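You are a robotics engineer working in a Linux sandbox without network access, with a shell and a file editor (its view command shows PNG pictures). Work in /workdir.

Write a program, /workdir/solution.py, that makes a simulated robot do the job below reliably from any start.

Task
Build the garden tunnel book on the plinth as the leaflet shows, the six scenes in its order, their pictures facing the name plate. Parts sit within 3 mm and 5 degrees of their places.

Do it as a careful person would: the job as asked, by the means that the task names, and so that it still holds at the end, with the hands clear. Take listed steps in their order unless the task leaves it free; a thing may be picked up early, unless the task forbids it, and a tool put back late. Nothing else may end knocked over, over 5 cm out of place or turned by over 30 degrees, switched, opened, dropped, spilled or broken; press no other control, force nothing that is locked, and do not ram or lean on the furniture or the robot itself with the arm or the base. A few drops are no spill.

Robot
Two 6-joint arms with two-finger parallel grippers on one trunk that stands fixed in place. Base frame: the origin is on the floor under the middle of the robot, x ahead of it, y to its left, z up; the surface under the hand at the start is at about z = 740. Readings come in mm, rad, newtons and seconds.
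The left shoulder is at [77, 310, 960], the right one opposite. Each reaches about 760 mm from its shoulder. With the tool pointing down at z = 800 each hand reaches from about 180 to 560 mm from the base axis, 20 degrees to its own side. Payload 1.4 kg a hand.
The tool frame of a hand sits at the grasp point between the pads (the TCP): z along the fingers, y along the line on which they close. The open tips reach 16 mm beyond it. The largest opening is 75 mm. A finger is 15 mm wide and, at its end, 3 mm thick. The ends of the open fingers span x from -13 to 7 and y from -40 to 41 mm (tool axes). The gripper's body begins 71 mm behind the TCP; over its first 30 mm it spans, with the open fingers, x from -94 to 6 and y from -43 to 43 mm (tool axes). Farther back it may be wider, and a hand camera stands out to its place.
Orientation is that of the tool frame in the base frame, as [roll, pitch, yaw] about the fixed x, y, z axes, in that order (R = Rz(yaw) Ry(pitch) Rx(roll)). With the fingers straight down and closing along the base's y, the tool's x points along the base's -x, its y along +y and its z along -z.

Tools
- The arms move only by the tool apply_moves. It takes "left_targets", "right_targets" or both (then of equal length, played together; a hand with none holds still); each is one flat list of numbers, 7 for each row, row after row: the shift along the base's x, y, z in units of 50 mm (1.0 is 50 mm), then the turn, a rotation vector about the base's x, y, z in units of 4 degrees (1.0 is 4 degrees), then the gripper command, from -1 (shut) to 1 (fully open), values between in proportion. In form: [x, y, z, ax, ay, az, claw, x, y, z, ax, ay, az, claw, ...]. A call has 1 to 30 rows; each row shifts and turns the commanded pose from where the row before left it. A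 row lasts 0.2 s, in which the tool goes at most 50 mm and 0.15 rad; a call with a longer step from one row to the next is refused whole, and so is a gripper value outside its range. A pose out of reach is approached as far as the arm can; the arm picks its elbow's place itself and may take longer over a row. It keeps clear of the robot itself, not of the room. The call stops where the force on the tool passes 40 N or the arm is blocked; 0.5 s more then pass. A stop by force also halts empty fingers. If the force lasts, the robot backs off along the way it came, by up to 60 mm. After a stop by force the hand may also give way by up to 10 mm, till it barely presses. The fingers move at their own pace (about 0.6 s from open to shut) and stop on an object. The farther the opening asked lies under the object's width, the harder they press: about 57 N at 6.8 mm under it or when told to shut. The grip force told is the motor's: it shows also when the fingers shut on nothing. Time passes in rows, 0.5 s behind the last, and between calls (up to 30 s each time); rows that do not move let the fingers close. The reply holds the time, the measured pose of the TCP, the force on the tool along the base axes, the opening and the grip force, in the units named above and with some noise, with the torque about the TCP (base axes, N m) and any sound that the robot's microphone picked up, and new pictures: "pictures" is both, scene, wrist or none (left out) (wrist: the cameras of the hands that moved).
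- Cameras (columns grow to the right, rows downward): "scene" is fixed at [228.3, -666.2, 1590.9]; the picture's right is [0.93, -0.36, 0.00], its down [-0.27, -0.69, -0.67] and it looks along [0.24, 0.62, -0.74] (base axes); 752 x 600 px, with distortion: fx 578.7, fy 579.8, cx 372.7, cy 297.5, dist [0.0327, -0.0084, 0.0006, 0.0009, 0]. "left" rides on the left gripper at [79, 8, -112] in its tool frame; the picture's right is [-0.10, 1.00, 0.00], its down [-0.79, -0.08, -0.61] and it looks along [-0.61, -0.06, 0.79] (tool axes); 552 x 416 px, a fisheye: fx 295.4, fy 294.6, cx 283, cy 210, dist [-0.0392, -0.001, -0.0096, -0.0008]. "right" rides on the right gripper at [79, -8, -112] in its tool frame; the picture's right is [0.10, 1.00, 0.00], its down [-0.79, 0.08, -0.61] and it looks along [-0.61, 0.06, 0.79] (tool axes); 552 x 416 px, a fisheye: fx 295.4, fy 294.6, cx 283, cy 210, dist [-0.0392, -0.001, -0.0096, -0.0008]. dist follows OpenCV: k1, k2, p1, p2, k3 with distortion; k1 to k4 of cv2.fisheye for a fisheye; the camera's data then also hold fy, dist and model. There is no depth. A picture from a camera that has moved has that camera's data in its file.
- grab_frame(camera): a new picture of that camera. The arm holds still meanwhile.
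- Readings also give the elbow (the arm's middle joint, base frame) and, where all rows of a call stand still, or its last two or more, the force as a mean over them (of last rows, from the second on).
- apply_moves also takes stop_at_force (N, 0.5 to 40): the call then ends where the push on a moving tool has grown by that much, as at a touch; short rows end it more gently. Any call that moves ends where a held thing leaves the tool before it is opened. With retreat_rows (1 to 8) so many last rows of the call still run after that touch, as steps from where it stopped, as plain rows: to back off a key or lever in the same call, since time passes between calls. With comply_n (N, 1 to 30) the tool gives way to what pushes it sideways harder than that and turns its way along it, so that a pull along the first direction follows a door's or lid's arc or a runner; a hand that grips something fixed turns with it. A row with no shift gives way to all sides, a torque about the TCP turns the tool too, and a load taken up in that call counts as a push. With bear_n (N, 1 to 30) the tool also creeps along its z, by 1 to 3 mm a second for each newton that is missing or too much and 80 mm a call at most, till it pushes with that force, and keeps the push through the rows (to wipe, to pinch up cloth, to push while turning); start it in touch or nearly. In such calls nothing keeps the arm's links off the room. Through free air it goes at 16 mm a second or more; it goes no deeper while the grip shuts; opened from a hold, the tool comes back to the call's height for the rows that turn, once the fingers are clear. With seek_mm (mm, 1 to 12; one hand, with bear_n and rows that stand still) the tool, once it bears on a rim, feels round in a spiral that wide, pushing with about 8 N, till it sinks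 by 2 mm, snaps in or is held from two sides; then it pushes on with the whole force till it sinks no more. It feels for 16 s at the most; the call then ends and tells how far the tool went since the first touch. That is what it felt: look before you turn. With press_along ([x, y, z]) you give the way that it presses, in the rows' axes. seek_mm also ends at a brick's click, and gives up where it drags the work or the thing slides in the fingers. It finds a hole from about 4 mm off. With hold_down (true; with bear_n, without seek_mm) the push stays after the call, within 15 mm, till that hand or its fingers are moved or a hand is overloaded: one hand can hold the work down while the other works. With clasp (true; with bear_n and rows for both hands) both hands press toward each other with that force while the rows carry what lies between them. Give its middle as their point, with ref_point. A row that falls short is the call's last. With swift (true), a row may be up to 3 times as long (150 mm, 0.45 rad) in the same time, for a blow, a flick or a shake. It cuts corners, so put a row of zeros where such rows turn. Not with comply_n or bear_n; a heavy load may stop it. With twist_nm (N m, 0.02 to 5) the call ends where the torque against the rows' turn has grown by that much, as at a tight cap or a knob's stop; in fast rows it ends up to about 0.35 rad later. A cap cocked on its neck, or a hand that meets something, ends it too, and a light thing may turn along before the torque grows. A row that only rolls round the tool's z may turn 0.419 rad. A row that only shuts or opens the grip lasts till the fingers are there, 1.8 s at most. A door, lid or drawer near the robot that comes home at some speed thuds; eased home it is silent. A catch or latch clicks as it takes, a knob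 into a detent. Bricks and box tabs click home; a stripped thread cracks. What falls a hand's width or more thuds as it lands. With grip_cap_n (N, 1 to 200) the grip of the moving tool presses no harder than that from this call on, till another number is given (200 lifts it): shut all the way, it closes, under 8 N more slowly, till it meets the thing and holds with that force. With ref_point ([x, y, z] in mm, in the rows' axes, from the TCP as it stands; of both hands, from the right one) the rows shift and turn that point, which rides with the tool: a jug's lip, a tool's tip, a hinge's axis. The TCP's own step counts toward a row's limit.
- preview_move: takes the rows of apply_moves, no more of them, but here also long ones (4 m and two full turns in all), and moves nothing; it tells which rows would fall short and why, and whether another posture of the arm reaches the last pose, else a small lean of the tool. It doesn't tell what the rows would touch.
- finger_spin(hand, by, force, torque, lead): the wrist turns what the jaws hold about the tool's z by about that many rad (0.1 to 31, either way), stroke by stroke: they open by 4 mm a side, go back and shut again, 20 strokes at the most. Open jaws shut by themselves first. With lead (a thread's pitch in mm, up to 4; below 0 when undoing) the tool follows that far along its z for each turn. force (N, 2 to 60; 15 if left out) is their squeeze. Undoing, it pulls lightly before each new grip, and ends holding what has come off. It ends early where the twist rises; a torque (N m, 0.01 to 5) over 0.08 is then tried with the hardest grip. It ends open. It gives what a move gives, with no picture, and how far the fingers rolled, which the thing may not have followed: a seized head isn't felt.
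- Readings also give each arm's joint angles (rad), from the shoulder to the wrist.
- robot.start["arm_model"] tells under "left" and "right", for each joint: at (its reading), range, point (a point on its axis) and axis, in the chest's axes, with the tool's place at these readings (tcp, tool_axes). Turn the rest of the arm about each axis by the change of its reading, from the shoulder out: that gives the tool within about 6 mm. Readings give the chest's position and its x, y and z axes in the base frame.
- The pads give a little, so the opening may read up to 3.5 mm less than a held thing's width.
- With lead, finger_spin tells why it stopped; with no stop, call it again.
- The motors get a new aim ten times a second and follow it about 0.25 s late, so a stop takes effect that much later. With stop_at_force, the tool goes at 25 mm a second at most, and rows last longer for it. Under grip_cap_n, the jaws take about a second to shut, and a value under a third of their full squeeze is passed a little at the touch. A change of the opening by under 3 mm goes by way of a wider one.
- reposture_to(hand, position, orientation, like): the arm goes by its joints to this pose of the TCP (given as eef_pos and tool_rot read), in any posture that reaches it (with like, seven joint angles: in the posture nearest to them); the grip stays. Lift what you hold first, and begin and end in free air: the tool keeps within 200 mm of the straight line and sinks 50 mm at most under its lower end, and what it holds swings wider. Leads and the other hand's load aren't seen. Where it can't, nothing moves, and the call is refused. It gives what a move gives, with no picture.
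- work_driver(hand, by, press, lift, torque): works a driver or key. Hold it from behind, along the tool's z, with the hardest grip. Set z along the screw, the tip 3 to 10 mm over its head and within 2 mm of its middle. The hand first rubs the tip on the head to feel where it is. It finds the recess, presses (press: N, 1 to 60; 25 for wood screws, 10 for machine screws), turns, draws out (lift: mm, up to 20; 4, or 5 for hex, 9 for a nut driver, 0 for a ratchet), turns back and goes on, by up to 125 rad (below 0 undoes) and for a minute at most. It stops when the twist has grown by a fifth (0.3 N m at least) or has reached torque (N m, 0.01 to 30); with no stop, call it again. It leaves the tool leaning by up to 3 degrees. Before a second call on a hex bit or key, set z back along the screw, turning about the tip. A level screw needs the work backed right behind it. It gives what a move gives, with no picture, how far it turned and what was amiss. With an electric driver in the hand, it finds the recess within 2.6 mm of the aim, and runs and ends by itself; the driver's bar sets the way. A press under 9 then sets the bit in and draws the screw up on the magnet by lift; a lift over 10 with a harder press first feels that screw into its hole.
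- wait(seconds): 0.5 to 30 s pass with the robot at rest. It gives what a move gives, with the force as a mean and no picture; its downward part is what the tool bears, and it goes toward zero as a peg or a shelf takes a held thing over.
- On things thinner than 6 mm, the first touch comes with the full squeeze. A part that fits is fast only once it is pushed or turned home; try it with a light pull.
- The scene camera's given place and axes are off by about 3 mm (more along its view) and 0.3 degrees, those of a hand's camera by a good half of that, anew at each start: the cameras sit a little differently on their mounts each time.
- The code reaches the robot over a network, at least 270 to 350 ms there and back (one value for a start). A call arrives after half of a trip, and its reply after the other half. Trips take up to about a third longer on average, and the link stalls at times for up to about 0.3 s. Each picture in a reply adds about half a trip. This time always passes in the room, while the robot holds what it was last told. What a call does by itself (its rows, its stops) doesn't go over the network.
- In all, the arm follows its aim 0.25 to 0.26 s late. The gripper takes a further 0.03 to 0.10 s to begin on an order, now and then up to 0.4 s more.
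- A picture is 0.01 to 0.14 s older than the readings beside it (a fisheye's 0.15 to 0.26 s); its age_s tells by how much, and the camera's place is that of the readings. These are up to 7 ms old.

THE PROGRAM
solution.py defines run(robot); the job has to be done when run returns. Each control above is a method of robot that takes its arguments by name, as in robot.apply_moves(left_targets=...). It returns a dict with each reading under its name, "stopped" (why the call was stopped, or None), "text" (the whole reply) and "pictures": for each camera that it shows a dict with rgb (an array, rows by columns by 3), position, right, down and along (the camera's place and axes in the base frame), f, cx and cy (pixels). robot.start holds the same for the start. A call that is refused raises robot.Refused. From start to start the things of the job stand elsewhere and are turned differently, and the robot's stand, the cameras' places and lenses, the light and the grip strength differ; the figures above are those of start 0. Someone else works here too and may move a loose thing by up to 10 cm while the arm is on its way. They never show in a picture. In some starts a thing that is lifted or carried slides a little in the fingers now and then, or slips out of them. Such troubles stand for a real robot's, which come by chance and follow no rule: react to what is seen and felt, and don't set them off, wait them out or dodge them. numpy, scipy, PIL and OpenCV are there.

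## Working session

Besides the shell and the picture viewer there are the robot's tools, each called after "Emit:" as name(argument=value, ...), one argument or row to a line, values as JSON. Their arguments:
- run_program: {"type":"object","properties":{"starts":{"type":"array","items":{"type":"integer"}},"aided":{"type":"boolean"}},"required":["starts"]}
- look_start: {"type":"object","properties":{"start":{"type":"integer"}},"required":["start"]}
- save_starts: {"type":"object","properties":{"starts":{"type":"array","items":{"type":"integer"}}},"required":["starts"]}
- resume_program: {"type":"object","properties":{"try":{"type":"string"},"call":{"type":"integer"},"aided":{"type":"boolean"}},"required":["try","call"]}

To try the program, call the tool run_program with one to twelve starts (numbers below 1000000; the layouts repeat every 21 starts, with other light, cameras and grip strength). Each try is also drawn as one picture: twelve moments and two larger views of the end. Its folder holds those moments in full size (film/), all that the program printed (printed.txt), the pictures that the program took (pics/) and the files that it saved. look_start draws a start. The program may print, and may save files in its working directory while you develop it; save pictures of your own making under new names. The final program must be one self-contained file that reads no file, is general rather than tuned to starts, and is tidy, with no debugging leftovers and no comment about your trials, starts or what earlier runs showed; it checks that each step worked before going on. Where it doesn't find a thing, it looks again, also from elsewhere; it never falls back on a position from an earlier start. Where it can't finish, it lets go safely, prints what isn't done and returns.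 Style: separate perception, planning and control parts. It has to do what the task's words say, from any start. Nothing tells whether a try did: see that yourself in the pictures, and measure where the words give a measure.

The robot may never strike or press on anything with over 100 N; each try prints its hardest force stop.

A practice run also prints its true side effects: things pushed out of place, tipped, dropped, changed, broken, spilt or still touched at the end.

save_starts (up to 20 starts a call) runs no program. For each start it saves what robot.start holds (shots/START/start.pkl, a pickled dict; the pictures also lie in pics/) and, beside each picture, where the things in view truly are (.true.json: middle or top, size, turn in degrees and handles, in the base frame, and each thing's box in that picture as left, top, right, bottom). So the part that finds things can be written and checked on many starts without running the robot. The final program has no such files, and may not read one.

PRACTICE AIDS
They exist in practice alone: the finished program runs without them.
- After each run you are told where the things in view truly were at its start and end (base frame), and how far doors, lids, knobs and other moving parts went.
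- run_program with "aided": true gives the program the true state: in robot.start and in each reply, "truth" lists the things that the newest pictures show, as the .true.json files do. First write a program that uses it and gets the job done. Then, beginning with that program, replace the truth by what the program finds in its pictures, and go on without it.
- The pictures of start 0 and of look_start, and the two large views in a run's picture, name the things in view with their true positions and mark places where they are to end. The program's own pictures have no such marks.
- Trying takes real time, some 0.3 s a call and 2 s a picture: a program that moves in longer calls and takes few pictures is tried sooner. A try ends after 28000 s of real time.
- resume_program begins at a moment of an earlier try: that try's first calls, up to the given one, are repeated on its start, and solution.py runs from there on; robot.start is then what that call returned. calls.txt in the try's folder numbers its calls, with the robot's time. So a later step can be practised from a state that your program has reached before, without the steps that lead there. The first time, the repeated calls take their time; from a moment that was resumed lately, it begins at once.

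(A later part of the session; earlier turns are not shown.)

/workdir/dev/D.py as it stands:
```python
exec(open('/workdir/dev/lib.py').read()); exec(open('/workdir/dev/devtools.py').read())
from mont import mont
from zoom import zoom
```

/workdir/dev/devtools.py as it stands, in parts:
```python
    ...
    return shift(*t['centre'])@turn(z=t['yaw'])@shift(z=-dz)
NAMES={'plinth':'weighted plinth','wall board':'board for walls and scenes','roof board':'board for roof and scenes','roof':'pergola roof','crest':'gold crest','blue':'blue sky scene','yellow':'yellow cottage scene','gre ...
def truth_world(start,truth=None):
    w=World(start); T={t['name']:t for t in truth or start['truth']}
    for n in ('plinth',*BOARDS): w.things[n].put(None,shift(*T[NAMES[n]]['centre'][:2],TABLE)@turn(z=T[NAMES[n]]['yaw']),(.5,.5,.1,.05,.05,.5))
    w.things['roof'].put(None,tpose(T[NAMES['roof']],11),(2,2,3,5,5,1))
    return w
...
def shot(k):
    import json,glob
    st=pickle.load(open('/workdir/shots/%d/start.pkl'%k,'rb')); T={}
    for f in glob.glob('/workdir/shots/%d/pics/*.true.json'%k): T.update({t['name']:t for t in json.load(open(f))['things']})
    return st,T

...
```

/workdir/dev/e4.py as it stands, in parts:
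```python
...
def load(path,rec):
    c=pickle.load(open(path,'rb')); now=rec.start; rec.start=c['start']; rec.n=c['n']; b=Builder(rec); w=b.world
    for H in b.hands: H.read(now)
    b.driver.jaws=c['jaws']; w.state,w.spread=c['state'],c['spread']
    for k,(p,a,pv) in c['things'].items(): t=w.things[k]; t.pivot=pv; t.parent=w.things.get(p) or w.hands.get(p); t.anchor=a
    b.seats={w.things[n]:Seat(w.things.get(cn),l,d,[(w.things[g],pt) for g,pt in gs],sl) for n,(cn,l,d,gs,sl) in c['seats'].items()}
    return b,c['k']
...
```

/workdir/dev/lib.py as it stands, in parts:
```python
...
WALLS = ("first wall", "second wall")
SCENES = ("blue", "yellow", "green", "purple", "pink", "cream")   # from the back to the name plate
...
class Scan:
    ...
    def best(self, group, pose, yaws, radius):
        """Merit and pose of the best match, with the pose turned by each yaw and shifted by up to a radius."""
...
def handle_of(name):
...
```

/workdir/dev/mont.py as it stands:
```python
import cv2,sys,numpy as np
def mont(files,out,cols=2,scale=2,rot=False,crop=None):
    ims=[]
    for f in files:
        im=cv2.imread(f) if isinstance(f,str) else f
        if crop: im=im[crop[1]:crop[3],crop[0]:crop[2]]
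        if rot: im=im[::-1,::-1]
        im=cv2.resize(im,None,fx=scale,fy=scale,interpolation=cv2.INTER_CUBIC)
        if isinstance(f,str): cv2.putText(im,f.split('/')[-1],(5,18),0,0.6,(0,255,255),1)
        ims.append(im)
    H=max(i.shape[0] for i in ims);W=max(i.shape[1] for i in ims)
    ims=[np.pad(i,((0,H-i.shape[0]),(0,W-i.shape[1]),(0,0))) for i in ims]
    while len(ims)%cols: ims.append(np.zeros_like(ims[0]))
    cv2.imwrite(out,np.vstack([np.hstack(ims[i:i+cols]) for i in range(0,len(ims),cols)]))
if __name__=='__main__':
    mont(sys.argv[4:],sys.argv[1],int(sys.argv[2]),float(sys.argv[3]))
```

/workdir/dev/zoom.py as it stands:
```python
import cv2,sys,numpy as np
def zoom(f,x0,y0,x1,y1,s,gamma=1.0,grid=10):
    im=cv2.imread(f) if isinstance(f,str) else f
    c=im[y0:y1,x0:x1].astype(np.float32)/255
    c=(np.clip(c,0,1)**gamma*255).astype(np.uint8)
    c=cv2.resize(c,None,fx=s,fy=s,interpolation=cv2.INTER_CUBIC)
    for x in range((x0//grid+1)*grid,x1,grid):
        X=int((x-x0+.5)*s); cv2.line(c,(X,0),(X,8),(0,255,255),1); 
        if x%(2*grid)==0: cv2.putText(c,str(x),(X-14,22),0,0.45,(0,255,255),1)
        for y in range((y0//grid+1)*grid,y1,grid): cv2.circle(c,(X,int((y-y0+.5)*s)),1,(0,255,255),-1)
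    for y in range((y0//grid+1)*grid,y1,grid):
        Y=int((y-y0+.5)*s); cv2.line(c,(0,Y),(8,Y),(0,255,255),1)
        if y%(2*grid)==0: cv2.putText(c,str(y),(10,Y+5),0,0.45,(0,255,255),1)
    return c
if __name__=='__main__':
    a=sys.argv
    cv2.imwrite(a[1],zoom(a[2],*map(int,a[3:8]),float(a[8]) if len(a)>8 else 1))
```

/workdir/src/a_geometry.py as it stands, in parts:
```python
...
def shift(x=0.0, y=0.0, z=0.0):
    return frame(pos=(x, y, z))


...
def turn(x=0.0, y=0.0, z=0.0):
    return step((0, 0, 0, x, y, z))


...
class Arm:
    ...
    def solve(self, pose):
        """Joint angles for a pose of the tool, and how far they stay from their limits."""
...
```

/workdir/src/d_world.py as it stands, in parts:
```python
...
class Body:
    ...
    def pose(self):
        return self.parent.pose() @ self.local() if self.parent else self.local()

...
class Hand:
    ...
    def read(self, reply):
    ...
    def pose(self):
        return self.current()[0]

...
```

View /workdir/dev/v/a.png

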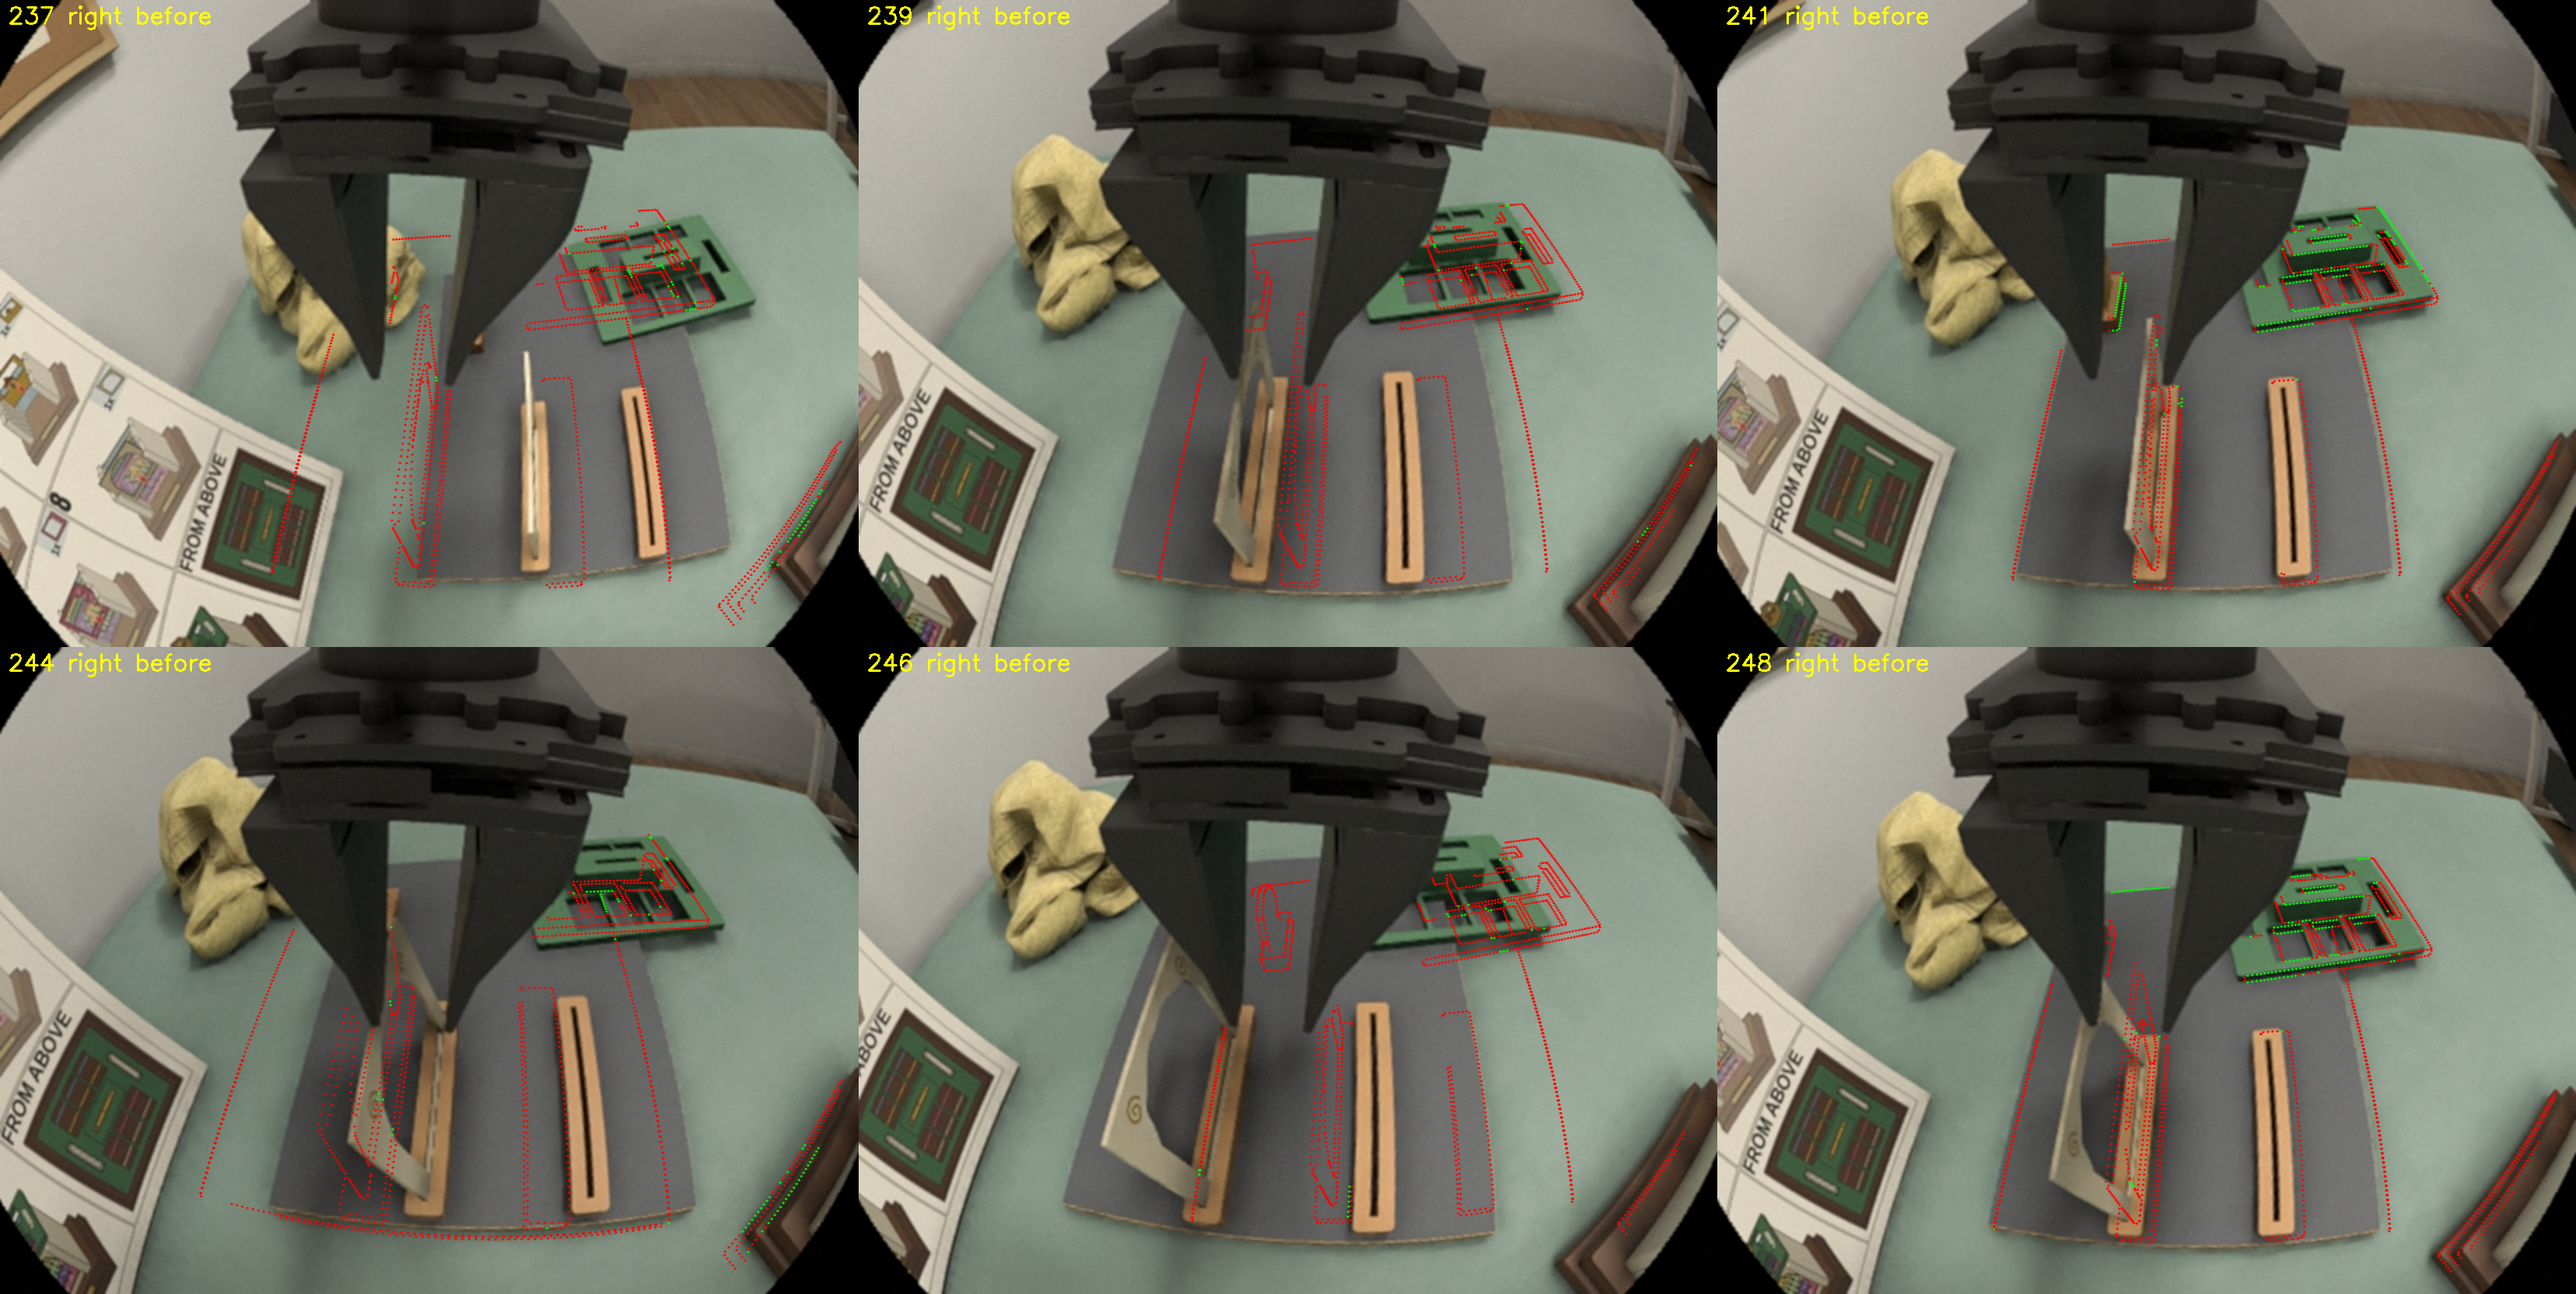

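```bash
cd /workdir; cat > dev/t18.py <<'E'
exec(open('/workdir/dev/D.py').read())
import glob
R=[]
for d in sorted(glob.glob('runs/014_*')):
    L=pickle.load(open(d+'/log.pkl','rb')); t=0
    for tag,r in L[1:]:
        if r['call']=='apply_moves':
            s='left' if 'left_targets' in r['kw'] else 'right'; n=len(r['kw'][s+'_targets'])//7; j=r[s+'_joint angles']
            if j[3]<1.0: R.append((j[3],d[-2:],r['n'],tag,s[0],n,round(r['time_s']-t-0.2*n,1),j[1],j[4],np.round(np.linalg.norm(r[s+'_ft_force']),1),r[s+'_opening']))
        t=r['time_s']
    del L
for r in sorted(R): print(*r)
E
python dev/t18.py | head -150
```

```text
0.309 78 243 10 r 3 0.8 1.354 1.51 2.3 21.1
0.398 68 102 5 l 3 1.0 1.271 1.403 5.4 1.9
0.419 78 236 10 r 28 0.8 1.223 1.456 6.0 21.1
0.457 71 309 12 r 2 0.8 1.297 1.243 4.4 3.9
0.468 63 99 5 l 2 1.7 1.241 1.278 33.5 2.1
0.468 63 100 5 l 3 0.7 1.244 1.285 0.4 2.1
0.478 71 307 12 r 2 1.5 1.309 1.22 5.9 24.4
0.478 71 308 12 r 2 2.8 1.304 1.216 5.9 3.9
0.483 78 240 10 r 6 4.0 1.18 1.405 4.8 21.1
0.499 71 310 12 r 2 0.8 1.258 1.239 5.3 3.9
0.499 71 311 12 r 2 0.9 1.258 1.237 1.6 3.2
0.503 63 98 5 l 3 1.8 1.222 1.264 5.4 20.5
0.517 63 96 5 l 3 1.6 1.208 1.257 5.7 20.5
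0.517 71 305 12 r 3 0.9 1.279 1.185 5.1 24.4
0.52 78 247 10 r 6 3.9 1.169 1.4 4.9 21.1
0.522 66 97 5 l 3 0.8 1.215 1.319 4.4 1.8
0.522 68 99 5 l 3 1.6 1.223 1.325 2.6 20.4
0.529 78 62 4 l 23 2.2 1.086 1.276 4.2 31.5
0.532 66 89 5 l 13 2.7 1.143 1.353 1.3 20.2
0.538 66 98 5 l 2 0.9 1.187 1.304 1.2 1.8
0.539 64 206 9 l 11 2.1 1.124 1.499 1.8 20.5
0.539 68 101 5 l 2 3.0 1.216 1.321 0.9 1.9
0.541 64 99 5 l 3 0.9 1.208 1.306 5.6 2.0
0.541 64 216 9 l 3 0.8 1.194 1.464 4.6 1.2
0.541 66 99 5 l 2 1.0 1.185 1.302 1.2 1.4
0.545 78 245 10 r 8 4.0 1.154 1.312 5.7 21.1
0.548 71 99 5 l 3 0.9 1.194 1.393 2.7 1.8
0.552 66 93 5 l 3 1.7 1.208 1.285 2.7 20.2
0.553 71 248 10 r 28 0.9 1.133 1.361 2.1 20.7
0.557 63 330 12 r 3 1.0 1.265 1.21 6.0 23.5
0.557 63 336 12 r 2 0.9 1.225 1.234 5.0 3.5
0.557 78 97 5 l 2 0.8 1.175 1.375 4.3 1.5
0.559 68 103 5 l 2 0.9 1.155 1.3 6.5 1.9
0.56 63 94 5 l 2 3.0 1.147 1.257 5.9 20.5
0.56 68 104 5 l 2 0.8 1.159 1.312 4.7 1.6
0.562 78 238 10 r 6 3.9 1.143 1.347 5.6 21.1
0.567 63 327 12 r 28 2.4 1.19 1.251 1.2 23.5
0.569 71 302 12 r 18 2.2 1.183 1.203 5.6 24.4
0.571 63 206 9 l 1 0.9 1.114 1.365 6.7 20.0
0.571 64 94 5 l 2 2.4 1.159 1.278 7.4 20.0
0.571 71 93 5 l 13 2.5 1.122 1.401 0.4 20.0
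0.574 64 100 5 l 2 0.9 1.161 1.267 5.4 1.8
0.576 63 329 12 r 2 1.6 1.216 1.227 3.8 23.5
0.576 64 210 9 l 2 2.5 1.141 1.459 1.8 20.5
0.578 63 208 9 l 2 1.7 1.134 1.367 9.0 20.0
0.578 78 64 4 l 2 1.7 1.094 1.239 6.9 31.5
0.579 63 335 12 r 2 0.8 1.222 1.222 1.6 3.9
0.581 63 205 9 l 30 2.6 1.105 1.367 6.6 20.0
0.581 66 95 5 l 2 1.8 1.201 1.265 5.5 20.2
0.581 68 97 5 l 2 1.7 1.141 1.307 1.1 20.4
0.585 63 92 5 l 14 2.3 1.108 1.283 4.8 20.5
0.592 64 217 9 l 2 0.9 1.147 1.435 1.6 1.2
0.592 64 218 9 l 2 0.9 1.145 1.435 1.8 1.2
0.592 78 92 5 l 2 1.5 1.147 1.361 5.2 20.4
0.593 64 241 10 r 23 0.9 1.124 1.396 2.3 19.8
0.595 66 96 5 l 2 2.4 1.197 1.271 3.0 1.8
0.595 71 250 10 r 2 1.7 1.147 1.328 4.8 20.7
0.595 78 242 10 r 2 1.9 1.148 1.283 5.8 21.1
0.6 63 334 12 r 3 0.9 1.236 1.189 1.7 3.9
0.6 64 101 5 l 2 0.8 1.148 1.25 4.7 1.5
0.6 71 255 10 r 2 0.9 1.134 1.311 4.8 1.6
0.602 63 215 9 l 3 0.9 1.152 1.379 4.0 1.2
0.602 63 216 9 l 2 0.7 1.152 1.379 3.3 1.2
0.602 64 92 5 l 15 2.8 1.108 1.285 3.3 20.0
0.604 78 96 5 l 3 0.9 1.169 1.332 2.5 1.5
0.606 64 208 9 l 2 2.9 1.138 1.468 6.3 20.5
0.607 66 91 5 l 2 2.0 1.145 1.276 6.5 20.2
0.607 71 304 12 r 2 1.5 1.192 1.166 2.2 24.4
0.609 64 96 5 l 3 1.9 1.183 1.225 1.4 20.0
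0.609 64 98 5 l 2 3.3 1.183 1.258 5.0 2.0
0.613 63 212 9 l 3 1.6 1.161 1.379 7.7 20.0
0.614 64 214 9 l 2 1.8 1.171 1.4 1.1 20.5
0.614 71 95 5 l 2 1.8 1.129 1.351 3.8 20.0
0.616 71 101 5 l 2 0.8 1.138 1.353 3.7 1.6
0.621 63 210 9 l 2 1.8 1.121 1.386 3.7 20.0
0.621 71 98 5 l 2 3.1 1.176 1.342 2.0 1.8
0.623 63 214 9 l 2 2.8 1.159 1.382 6.8 1.4
0.623 71 100 5 l 2 0.9 1.138 1.344 1.0 1.8
0.623 78 69 4 l 2 0.8 1.091 1.192 1.3 14.5
0.625 63 332 12 r 2 2.2 1.243 1.159 3.3 23.5
0.627 63 333 12 r 2 2.6 1.236 1.164 6.0 3.9
0.627 71 96 5 l 3 0.9 1.171 1.321 1.9 20.0
0.627 78 249 10 r 2 1.8 1.134 1.264 7.0 21.1
0.628 64 215 9 l 2 1.9 1.164 1.403 8.3 1.2
0.632 63 219 9 l 29 -4.7 1.086 1.395 4.1 1.2
0.632 68 95 5 l 15 2.3 1.096 1.299 3.9 20.4
0.635 78 90 5 l 15 2.0 1.091 1.346 6.8 20.4
0.648 64 212 9 l 3 1.9 1.148 1.384 8.1 20.5
0.658 64 243 10 r 2 1.7 1.122 1.34 1.3 19.8
0.661 71 254 10 r 2 0.8 1.134 1.257 3.6 1.4
0.661 78 95 5 l 2 2.6 1.159 1.288 1.9 1.5
0.67 78 93 5 l 3 0.8 1.154 1.281 1.7 20.4
0.672 63 220 9 l 28 -4.5 1.04 1.407 3.5 1.2
0.674 71 251 10 r 3 0.9 1.147 1.239 6.4 20.7
0.681 78 68 4 l 2 0.8 1.087 1.141 4.8 14.5
0.682 71 253 10 r 2 2.4 1.138 1.234 3.9 1.4
0.682 78 32 3 l 11 2.4 1.011 1.286 5.2 30.6
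0.684 71 63 4 l 16 2.2 1.023 1.244 3.7 31.5
0.695 66 60 4 l 24 2.5 1.009 1.325 5.0 31.3
0.698 71 34 3 l 11 2.8 1.012 1.312 6.1 30.6
0.703 64 248 10 r 2 0.9 1.11 1.306 3.2 1.2
0.712 68 66 4 l 22 2.2 0.997 1.236 3.2 31.4
0.716 63 221 9 l 28 -4.4 0.965 1.422 3.7 1.2
0.721 71 213 9 l 10 2.0 1.047 1.461 6.5 20.0
0.724 78 3 0 l 11 7.8 0.883 1.424 5.6 75.0
0.724 78 67 4 l 2 2.3 1.086 1.1 6.1 14.5
0.728 78 65 4 l 4 0.8 1.086 1.098 4.4 31.5
0.737 66 62 4 l 2 1.9 1.012 1.279 1.4 31.3
0.74 68 36 3 l 2 1.5 1.016 1.262 4.8 30.6
0.742 78 34 3 l 2 1.8 1.0 1.232 4.8 30.6
0.744 64 247 10 r 3 0.9 1.115 1.257 1.6 1.2
0.747 63 3 0 l 11 7.0 0.878 1.363 3.7 75.0
0.747 64 244 10 r 3 1.0 1.127 1.25 4.1 19.8
0.747 71 65 4 l 2 1.8 1.011 1.187 7.6 31.5
0.75 78 203 9 l 30 2.3 0.944 1.436 5.2 21.1
0.752 68 34 3 l 11 2.3 0.977 1.29 2.7 30.6
0.763 71 9 0 r 10 2.2 0.873 1.388 5.4 75.0
0.77 63 222 9 l 27 -4.1 0.836 1.442 4.5 1.2
0.773 64 246 10 r 2 2.9 1.112 1.227 4.8 1.2
0.778 71 71 4 l 2 0.9 1.033 1.141 2.0 14.5
0.782 71 215 9 l 2 1.7 1.044 1.408 4.2 20.0
0.785 64 63 4 l 18 2.3 0.96 1.126 1.9 31.5
0.785 68 41 3 l 2 0.7 1.031 1.206 1.4 14.4
0.785 71 36 3 l 2 1.9 0.997 1.241 4.8 30.6
0.794 64 35 3 l 11 2.4 0.958 1.197 1.3 30.5
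0.794 64 37 3 l 2 1.8 0.984 1.175 3.5 30.5
0.794 66 30 3 l 11 2.4 0.965 1.271 6.3 31.3
0.794 66 68 4 l 2 0.9 1.026 1.218 1.9 14.4
0.801 68 9 0 r 11 2.0 0.85 1.384 4.1 75.0
0.806 68 68 4 l 2 1.5 0.983 1.152 4.7 31.4
0.812 71 221 9 l 2 0.9 1.037 1.381 2.2 1.4
0.827 68 40 3 l 3 0.8 1.03 1.162 3.8 14.4
0.829 64 65 4 l 2 1.7 0.974 1.077 2.0 31.5
0.833 63 260 10 r 30 1.7 0.766 1.491 5.6 1.4
0.833 66 67 4 l 3 1.0 1.03 1.173 3.9 14.4
0.833 71 70 4 l 3 0.9 1.03 1.089 2.9 14.5
0.834 78 40 3 l 2 0.9 0.988 1.155 3.0 14.5
0.836 66 12 0 r 12 0.8 0.763 1.408 4.4 74.9
0.841 71 220 9 l 3 0.9 1.042 1.346 2.0 1.4
0.846 71 42 3 l 2 0.8 0.995 1.176 1.7 14.5
0.855 71 69 4 l 2 1.7 1.033 1.061 4.7 14.5
0.855 78 7 0 r 10 2.2 0.757 1.449 4.6 75.0
0.859 66 65 4 l 2 1.8 1.031 1.143 1.0 31.3
0.862 64 70 4 l 2 0.9 0.993 1.03 1.2 14.5
0.862 71 66 4 l 4 1.0 1.019 1.056 2.7 31.5
0.864 66 66 4 l 2 1.6 1.03 1.141 1.8 14.4
0.864 66 137 6 l 7 1.2 0.963 1.452 1.2 20.2
0.864 71 68 4 l 2 1.8 1.028 1.058 1.6 31.5
0.866 71 216 9 l 3 0.9 1.038 1.325 1.5 20.0
0.867 64 42 3 l 2 1.0 0.984 1.098 2.6 14.5Exception ignored on flushing sys.stdout:
BrokenPipeError: [Errno 32] Broken pipe
```

```bash
cd /workdir; cat > dev/t19.py <<'E'
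exec(open('/workdir/dev/D.py').read())
def span(H,T): return np.cos(H.arm.solve(T)[0][2]-H.arm.BEND)
for k in range(21):
    st,T=shot(k); w=truth_world(st,list(T.values())); line='%2d '%k
    for n in (*WALLS,*SCENES,'crest'):
        p=w.things[n].pose(); h=handle_of(n); best=None
        for lean in range(0,25):
            for H,flip,tilt,sg in itertools.product(w.hands.values(),(0,180),range(-15,36,5),(-1,1)):
                tool=p@turn(x=sg*lean)@h.tool(flip,tilt) if n not in WALLS else p@h.tool(flip,tilt,sg*lean)
                if H.arm.solve(tool)[1]>0.04 and span(H,tool)<0.89 and span(H,shift(z=12)@tool)<0.89 and (best is None or abs(tilt)<abs(best[1])): best=(lean,tilt,H.side[0])
            if best: break
        line+='%s %s  '%(n[:4],'%2d/%3d%s'%best)
    print(line)
for k in range(21):
    st,T=shot(k)
    print(k,'; '.join('%s %s'%(n[:14],np.round(t['centre'][:2]).astype(int)) for n,t in T.items() if 'scene' not in n.split()[-1:] and n not in ('gold crest',) and 'wall' not in n.split()[-1:]))
E
python dev/t19.py
```

```text
 0 firs  0/  5l  seco  0/  5l  blue  6/ -5l  yell  0/  0l  gree  0/  0l  purp  0/  0r  pink  0/  0l  crea  0/  0r  cres  5/ 35r  
 1 firs  0/ 10l  seco  0/ 15l  blue  7/  0l  yell  0/  0l  gree  0/  0l  purp  0/  0r  pink  0/  0l  crea  0/-10r  cres  4/ -5r  
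 2 firs  0/  5l  seco  0/  5l  blue  5/-15l  yell  0/  0l  gree  0/  0l  purp  0/  0r  pink  0/  0l  crea  0/  0r  cres  4/ 30r  
 3 firs  0/  5l  seco  0/  5l  blue  5/  0l  yell  0/  0l  gree  0/  0l  purp  0/  0r  pink  0/  0l  crea  0/  0r  cres  5/  0r  
 4 firs  0/ 10l  seco  0/ 10l  blue  8/  0l  yell  0/  0l  gree  0/  0l  purp  0/  0r  pink  0/  0l  crea  0/  0r  cres  5/ 30r  
 5 firs  0/ 10l  seco  0/ 10l  blue  4/  0l  yell  0/  0l  gree  0/  0l  purp  0/  0r  pink  0/  0l  crea  3/-15r  cres 10/  0r  
 6 firs  0/  5l  seco  0/  5l  blue  5/  0l  yell  0/  0l  gree  0/  0l  purp  0/  0r  pink  0/  0l  crea  0/-15r  cres  8/  0r  
 7 firs  0/  5l  seco  0/  5l  blue  4/ -5l  yell  0/  0l  gree  0/  0l  purp  0/  0r  pink  0/  0l  crea  0/  0r  cres  8/  0r  
 8 firs  0/ 10l  seco  0/ 15l  blue  1/-15l  yell  0/  0l  gree  0/  0l  purp  0/  0r  pink  0/  0l  crea  2/-15r  cres 10/  0r  
 9 firs  0/ 10l  seco  0/ 15l  blue  8/  0l  yell  0/  0l  gree  0/  0l  purp  0/  0r  pink  0/  0l  crea  0/  0r  cres  6/ -5r  
10 firs  0/  5l  seco  0/  5l  blue  6/-10l  yell  0/  0l  gree  0/  0l  purp  0/  0r  pink  0/  0l  crea  0/  0r  cres  5/  0r  
11 firs  0/ 10l  seco  0/ 10l  blue  7/  0l  yell  0/  0l  gree  0/  0l  purp  0/  0r  pink  0/  0l  crea  0/-15r  cres  6/  0r  
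12 firs  0/ 10l  seco  0/ 10l  blue  8/  0l  yell  0/  0l  gree  0/  0l  purp  0/  0r  pink  0/  0l  crea  2/ -5r  cres 10/  0r  
13 firs  0/  5l  seco  0/ 10l  blue  3/  0l  yell  0/  0l  gree  0/  0l  purp  0/  0r  pink  0/  0l  crea  0/  0r  cres  7/  0r  
14 firs  0/  5l  seco  0/ 10l  blue  5/  0l  yell  0/  0l  gree  0/  0l  purp  0/  0r  pink  0/  0l  crea  0/-10r  cres  7/  0r  
15 firs  0/ 10l  seco  0/ 20l  blue  0/  0l  yell  0/  0l  gree  0/  0l  purp  0/  0r  pink  0/  0l  crea  3/-15r  cres 11/  0r  
16 firs  0/  5l  seco  0/  5l  blue  6/-15l  yell  0/  0l  gree  0/  0l  purp  0/  0r  pink  0/  0l  crea  0/  0r  cres  6/  0r  
17 firs  0/ 10l  seco  0/ 15l  blue  5/  0l  yell  0/  0l  gree  0/  0l  purp  0/  0r  pink  0/  0l  crea  0/  0r  cres  5/ 35r  
18 firs  0/ 10l  seco  0/ 10l  blue  9/  0l  yell  0/  0l  gree  0/  0l  purp  0/  0r  pink  1/  0l  crea  3/  0r  cres 10/ -5r  
19 firs  0/  5l  seco  0/ 10l  blue  6/  0l  yell  0/  0l  gree  0/  0l  purp  0/  0r  pink  0/  0l  crea  0/ -5r  cres  6/  0r  
20 firs  0/ 10l  seco  0/ 10l  blue  7/ 35l  yell  0/  0l  gree  0/  0l  purp  0/  0r  pink  0/ -5l  crea  0/  0r  cres  7/  0r  
0 weighted plint [371  -4]; pergola roof [ 468 -382]; board for wall [535 278]; board for roof [ 542 -274]
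1 weighted plint [354  89]; pergola roof [ 457 -283]; board for wall [539 388]; board for roof [ 533 -168]
2 weighted plint [589  -8]; pergola roof [371 -25]; board for wall [530 230]; board for roof [ 530 -320]
3 weighted plint [546 -30]; pergola roof [ 512 -375]; board for roof [ 530 -270]; board for wall [528 264]
4 weighted plint [455  12]; pergola roof [ 462 -389]; board for wall [542 274]; board for roof [ 536 -273]
5 weighted plint [456 110]; pergola roof [ 433 -275]; board for wall [529 359]; board for roof [ 555 -181]
6 weighted plint [493  85]; pergola roof [ 455 -338]; board for wall [525 326]; board for roof [ 542 -206]
7 weighted plint [371  36]; pergola roof [ 515 -296]; board for wall [524 297]; board for roof [ 535 -205]
8 weighted plint [430  38]; pergola roof [ 432 -308]; board for wall [530 316]; board for roof [ 559 -213]
9 weighted plint [414  75]; pergola roof [ 505 -369]; board for wall [545 323]; board for roof [ 531 -216]
10 weighted plint [428  11]; pergola roof [ 393 -217]; board for wall [537 279]; board for roof [ 530 -270]
11 weighted plint [513  73]; pergola roof [ 431 -133]; board for wall [537 318]; board for roof [ 550 -214]
12 weighted plint [487  52]; pergola roof [ 428 -313]; board for wall [543 325]; board for roof [ 551 -232]
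13 weighted plint [354  28]; pergola roof [ 468 -357]; board for wall [522 337]; board for roof [ 539 -234]
14 weighted plint [497 103]; pergola roof [ 495 -281]; board for wall [524 380]; board for roof [ 532 -170]
15 weighted plint [350  97]; pergola roof [ 471 -263]; board for wall [527 387]; board for roof [ 552 -167]
16 weighted plint [387 -35]; pergola roof [ 418 -384]; board for wall [533 219]; board for roof [ 537 -308]
17 weighted plint [427 -78]; pergola roof [ 421 -357]; board for wall [534 234]; board for roof [ 539 -322]
18 weighted plint [491 -69]; pergola roof [ 471 -445]; board for roof [ 558 -316]; board for wall [545 232]
19 weighted plint [425  47]; pergola roof [ 450 -340]; board for roof [ 539 -236]; board for wall [534 338]
20 weighted plint [334 -34]; pergola roof [ 398 -228]; board for wall [537 208]; board for roof [ 541 -305]
```

```bash
cd /workdir/runs; sed -n 96,137p 014_start63/printed.txt | cut -c1-330; echo; sed -n 95,112p 014_start64/printed.txt | cut -c1-250; echo; sed -n 87,104p 014_start66/printed.txt | cut -c1-250;  echo; sed -n 96,112p 014_start68/printed.txt | cut -c1-250
```

```text
  seated 0.72 0.24 0.28 [-0.13 -0.07  0.28 -0.51  0.13 -0.17]
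== step 5 call 91 t 166.7 real 247 cpu 26
take blue left flip 180 tilt 5 lean -9
   second guess wall board 81.28 0.05 1230.97 0.78
   look l wall board BL 822/80 blue 110/95 yell 253/76 gree 233/64 pink 153/76 f 56/83 f 61/83
   aim [-2.94 -9.89 33.68]
   look l wall board BL 712/80 blue 103/92 yell 262/70 gree 243/62 pink 162/69 f 56/94 f 63/68
   aim [-0.3  -1.33 22.1 ]
   look l wall board BL 644/66 blue 112/83 yell 274/61 gree 264/67 pink 227/69 f 56/82 f 62/72
   aim [1.28 0.63 4.29]
   REPLY l t 181.90 F [-33.1   4.7   1.1] miss [ 1.5  0.3 -1.1 -0.1 -0.  -0.6] op 2.10 [] None
   shut 2.10
   REPLY l t 183.20 F [ 0.   0.2 -0.4] miss [ -3.2  -0.3 -11.9  -0.5   0.6  -0.3] op 2.10 ['stops so far: 1, the hardest at 40 N', 'stopped in row 3 (left hand): the force on the tool passed its limit at 40 N (the readings are from after the stop); the commanded pose is now the measured one'] stopped in row 3 (left hand): the fo
the left arm has stopped: stopped in row 3 (left hand): the force on the tool passed its limit at 40 N (the readings are from after the stop); the commanded pose is now the measured one; trying again
   REPLY r t 188.60 F [ 2.3 -0.7 -0.3] miss [ 1.3  1.8 -0.4  0.2 -0.3  0.2] op 75.00 ['stops so far: 1, the hardest at 40 N'] None
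   REPLY l t 195.00 F [ 2.  -3.9 -0.4] miss [-0.2  2.2  0.8 -0.3  0.1  0.5] op 1.60 ['stops so far: 1, the hardest at 40 N'] None
   REPLY r t 198.60 F [ 1.4 -0.2  1.7] miss [-1.8 -0.9 -1.5 -0.4  0.3 -0.3] op 75.00 ['stops so far: 1, the hardest at 40 N'] None
   look r blue plin 333/83 BL 169/61 BR 80/93 W1 148/85 W2 101/70 blue 106/80 yell 51/89 gree 28/50 purp 40/90 pink 47/65 crea 29/68 f 92/59 f 90/76
   look l blue plin 242/98 BL 200/71 BR 112/90 W1 565/92 W2 266/82 blue 65/90 yell 36/87 gree 70/61 pink 19/100
  offset 1.62 13.29 [ 1.49 -1.37 13.29  0.24  1.03  0.32] in hand [-0.58  0.08  1.33  0.14  0.89 -0.09]
   REPLY l t 202.00 F [-2.5  2.5 -0.2] miss [ 1.  -0.   2.5 -0.6 -0.3 -0.1] op 1.60 ['stops so far: 1, the hardest at 40 N'] None
   look r blue plin 333/84 BL 145/65 BR 80/96 W1 147/84 W2 87/71 blue 92/86 yell 49/93 gree 25/51 purp 41/92 pink 47/68 crea 29/65 f 90/56 f 90/75
   look l blue plin 151/100 BL 191/86 BR 113/90 W1 569/91 W2 265/82 blue 67/90 yell 33/82 gree 62/52 pink 14/100 crea 4/56
  offset 1.69 8.72 [-1.68 -1.07  8.72  0.14  0.69 -0.07] in hand [-0.48  0.1   1.42  0.13  0.9  -0.14]
   REPLY l t 204.90 F [-0.6  0.2  0.8] miss [-0.5 -0.9  0.3  0.2 -0.  -0.4] op 1.60 ['stops so far: 1, the hardest at 40 N'] None
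   look r blue plin 333/84 BL 151/65 BR 81/94 W1 145/81 W2 72/75 blue 79/83 yell 51/87 gree 26/49 purp 41/90 pink 47/67 crea 29/68 f 88/54 f 90/75
   look l blue plin 200/99 BL 202/79 BR 107/90 W1 590/91 W2 277/83 blue 71/81 yell 31/85 gree 58/64 pink 13/100 crea 4/56
  offset 0.88 2.84 [-0.38  0.6   2.84 -0.05 -0.1  -0.35] in hand [-0.52  0.09  1.47  0.13  0.9  -0.13]
   REPLY l t 208.60 F [0.2 1.  0.8] miss [-0.4 -0.   0.   0.3  0.2 -0. ] op 1.60 ['stops so far: 1, the hardest at 40 N'] None
   look r blue plin 333/83 BL 152/64 BR 81/96 W1 144/80 W2 60/82 blue 69/82 yell 51/84 gree 29/40 purp 41/90 pink 47/60 crea 29/68 f 84/53 f 90/76
   look l blue plin 230/99 BL 234/67 BR 87/88 W1 605/92 W2 265/81 blue 67/86 yell 23/86 gree 49/66 pink 9/99
  offset 0.87 -12.00 [  0.87   0.57 -12.    -0.04  -0.58  -0.11] in hand [-0.55  0.07  1.36  0.1   0.61 -0.11]
   REPLY l t 212.90 F [ 2.7 -3.2  7.1] miss [-0.1 -0.5  2.  -0.  -0.  -0.1] op 1.60 ['stops so far: 1, the hardest at 40 N'] None
   look r blue plin 321/80 BL 182/61 BR 81/97 W1 146/75 W2 133/57 blue 35/90 yell 7/71 gree 18/50 purp 41/88 pink 26/72 crea 29/63 f 79/46 f 90/74
   look l blue plin 161/99 BL 171/33 W1 615/94 W2 245/88 blue 42/97
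  offset 0.73 -75.24 [ -0.73   0.65 -75.24  -0.03   0.51  -0.05] in hand [-0.57  0.06  1.36  0.07  1.04 -0.03]
   REPLY l t 215.70 F [ 0.6 -1.1  2.2] miss [ 0.2  0.  -1.9  0.   0.   0. ] op 9.20 ['stops so far: 1, the hardest at 40 N'] None
   REPLY l t 217.10 F [-0.1 -0.5 -1.3] miss [-0.9  1.2 -3.2  0.2  0.1 -0.1] op 9.20 ['stops so far: 1, the hardest at 40 N'] None
   look r blue plin 321/82 BL 275/65 BR 82/97 W1 147/79 W2 160/66 blue 40/100 yell 51/85 gree 62/44 purp 41/90 pink 48/62 crea 29/68 f 80/51 f 90/75
  seated 1.00 0.70 0.60 [0.04 0.11 0.6  0.58 0.18 0.01]
== step 6 call 120 t 217.1 real 332 cpu 32
take yellow left flip 180 tilt 10 lean 0

  seated 0.87 0.63 0.17 [-0.59 -0.06  0.17 -0.07 -0.1   0.06]
== step 5 call 91 t 175.0 real 272 cpu 28
take blue left flip 0 tilt 5 lean 14
   look l wall board plin 70/99 BL 739/90 W1 81/69 blue 106/85 yell 248/73 gree 222/79 pink 172/79 f 54/98 f 65/100
   aim [ 0.48 -6.25 40.  ]
   REPLY l t 183.60 F [-7.4  0.1  0.1] miss [ 0.4 -0.6 -0.6  0.1  0.   0.1] op 20.00 [] None
   look l wall board plin 69/99 BL 804/85 W1 77/64 blue 110/65 yell 263/71 gree 241/79 pink 224/76 f 56/98 f 65/100
   aim [ 0.21 -2.19 23.44]
   look l wall board plin 66/98 BL 708/84 W1 75/59 blue 116/64 yell 283/71 gree 264/74 pink 199/76 f 56/98 f 65/100
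   aim [-0.03  0.08  1.38]
   REPLY l t 189.80 F [-1.7  0.   4.7] miss [-7.8 -0.3 -0.8  0.1  1.9  0.1] op 2.00 [] None
   shut 2.00
   REPLY l t 192.60 F [-5.3  0.4 -1. ] miss [ 8.  -0.   4.2 -0.  -2.  -0.1] op 1.80 [] None
   look l blue plin 68/100 BL 844/82 W1 76/60 blue 91/65 yell 268/70 gree 243/78 pink 246/76
   look r blue plin 195/85 BL 107/84 BR 189/99 W1 626/93 W2 195/90 blue 109/98 purp 83/89 pink 30/84 crea 64/52 f 91/68 f 89/75
   look l blue plin 184/99 roof 66/81 BL 215/64 BR 299/92 W1 285/90 W2 592/89 blue 80/91 purp 17/92 crea 32/87
  offset 2.99 12.12 [ 2.96 -0.42 12.12 -0.2  -0.09 -1.06] in hand [ 0.09 -0.1  -0.47 -0.23  0.01 -0.07]
   look r blue plin 195/87 BL 114/85 BR 191/99 W1 623/93 W2 193/91 blue 79/100 purp 83/89 pink 34/78 crea 65/54 f 88/65 f 89/73

  seated 0.75 0.21 0.89 [-0.06 -0.17  0.89 -0.58  0.24 -0.22]
== step 5 call 88 t 158.4 real 237 cpu 23
take blue left flip 180 tilt 5 lean -13
   look l wall board BL 909/84 blue 101/99 yell 227/76 gree 223/79 pink 97/85 f 56/91 f 69/60
   aim [ 1.14 -5.96 40.76]
   look l wall board BL 790/83 blue 106/99 yell 264/81 gree 255/72 pink 120/88 f 56/92 f 71/53
   aim [ 1.37 -2.97 20.27]
   look l wall board BL 667/74 blue 112/94 yell 273/78 gree 276/73 pink 135/69 f 56/94 f 72/53
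   aim [ 1.73 -0.06  2.55]
   shut 1.80
   look l blue BL 671/6 blue 72/70 yell 264/19 gree 251/8 pink 146/7
   look r blue plin 328/91 cres 10/61 BL 149/29 BR 257/95 W1 124/83 W2 114/75 blue 143/74 purp 83/97 crea 45/80 f 91/64 f 75/60
   look l blue plin 209/99 BL 257/9 BR 157/87 W1 568/93 W2 218/79 blue 67/84 yell 43/40 gree 93/27 pink 29/33 crea 7/57
  offset 2.15 12.25 [ 2.14 -0.86 12.25 -0.18  0.08  0.37] in hand [ 0.7   0.07  3.55  0.12  0.26 -0.14]
   look r blue plin 327/92 cres 10/78 BL 105/23 BR 258/98 W1 112/82 W2 103/70 blue 140/81 purp 83/97 crea 45/71 f 89/65 f 74/62
   look l blue plin 153/99 BL 267/9 BR 163/87 W1 598/94 W2 223/82 blue 72/85 yell 40/45 gree 80/30 pink 26/48 crea 5/50
  offset 0.52 6.30 [ 0.52  0.1   6.3   0.1  -0.08 -0.06] in hand [ 0.63  0.06  3.67  0.15  0.21 -0.14]
   look r blue plin 327/92 cres 10/72 BL 85/21 BR 258/98 W1 99/86 W2 105/66 blue 116/76 purp 83/97 crea 45/75 f 89/64 f 74/66

  seated 0.76 0.95 0.24 [-0.11 -0.94  0.24 -0.55  0.2  -0.16]
== step 5 call 94 t 163.6 real 263 cpu 25
take blue left flip 180 tilt 10 lean -10
   look l wall board BL 777/90 blue 109/95 yell 265/81 gree 245/79 pink 150/78 f 56/96 f 80/77
   aim [ 1.17 -4.53 36.18]
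   look l wall board BL 854/80 blue 104/98 yell 267/70 gree 259/77 pink 171/83 f 56/96 f 80/80
   aim [ 0.86 -0.37 25.8 ]
   look l wall board BL 926/71 blue 121/81 yell 262/83 gree 287/76 pink 243/85 f 56/87 f 58/94
   aim [ 1.16 -1.03 -1.23]
   shut 1.90
   look l blue BL 737/15 blue 77/67 yell 269/26 gree 260/13 pink 184/3
   look r blue plin 332/95 roof 160/72 cres 24/63 BL 146/22 BR 318/97 W1 121/88 W2 124/83 blue 145/86 gree 38/24 purp 84/94 crea 40/39 f 93/69 f 74/77
   look l blue plin 119/100 roof 39/86 BL 51/31 BR 337/87 W1 589/95 W2 220/84 blue 75/84 purp 47/90 crea 63/80
  offset 2.24 12.22 [ 1.03 -2.14 12.22 -0.54 -0.04  0.13] in hand [-1.16  0.    1.74  0.25  0.17  0.02]
   look r blue plin 331/95 roof 161/73 cres 24/66 BL 146/22 BR 317/97 W1 114/88 W2 112/79 blue 145/82 gree 38/23 purp 84/94 crea 41/44 f 92/69 f 74/75
   look l blue plin 95/100 roof 31/95 BL 7/93 BR 337/90 W1 605/94 W2 220/81 blue 70/85 purp 47/92 crea 54/78
  offset 0.90 5.96 [ 0.89 -0.51  5.96 -0.12 -0.26 -0.17] in hand [-1.21  0.01  1.81  0.26  0.18  0.  ]
```

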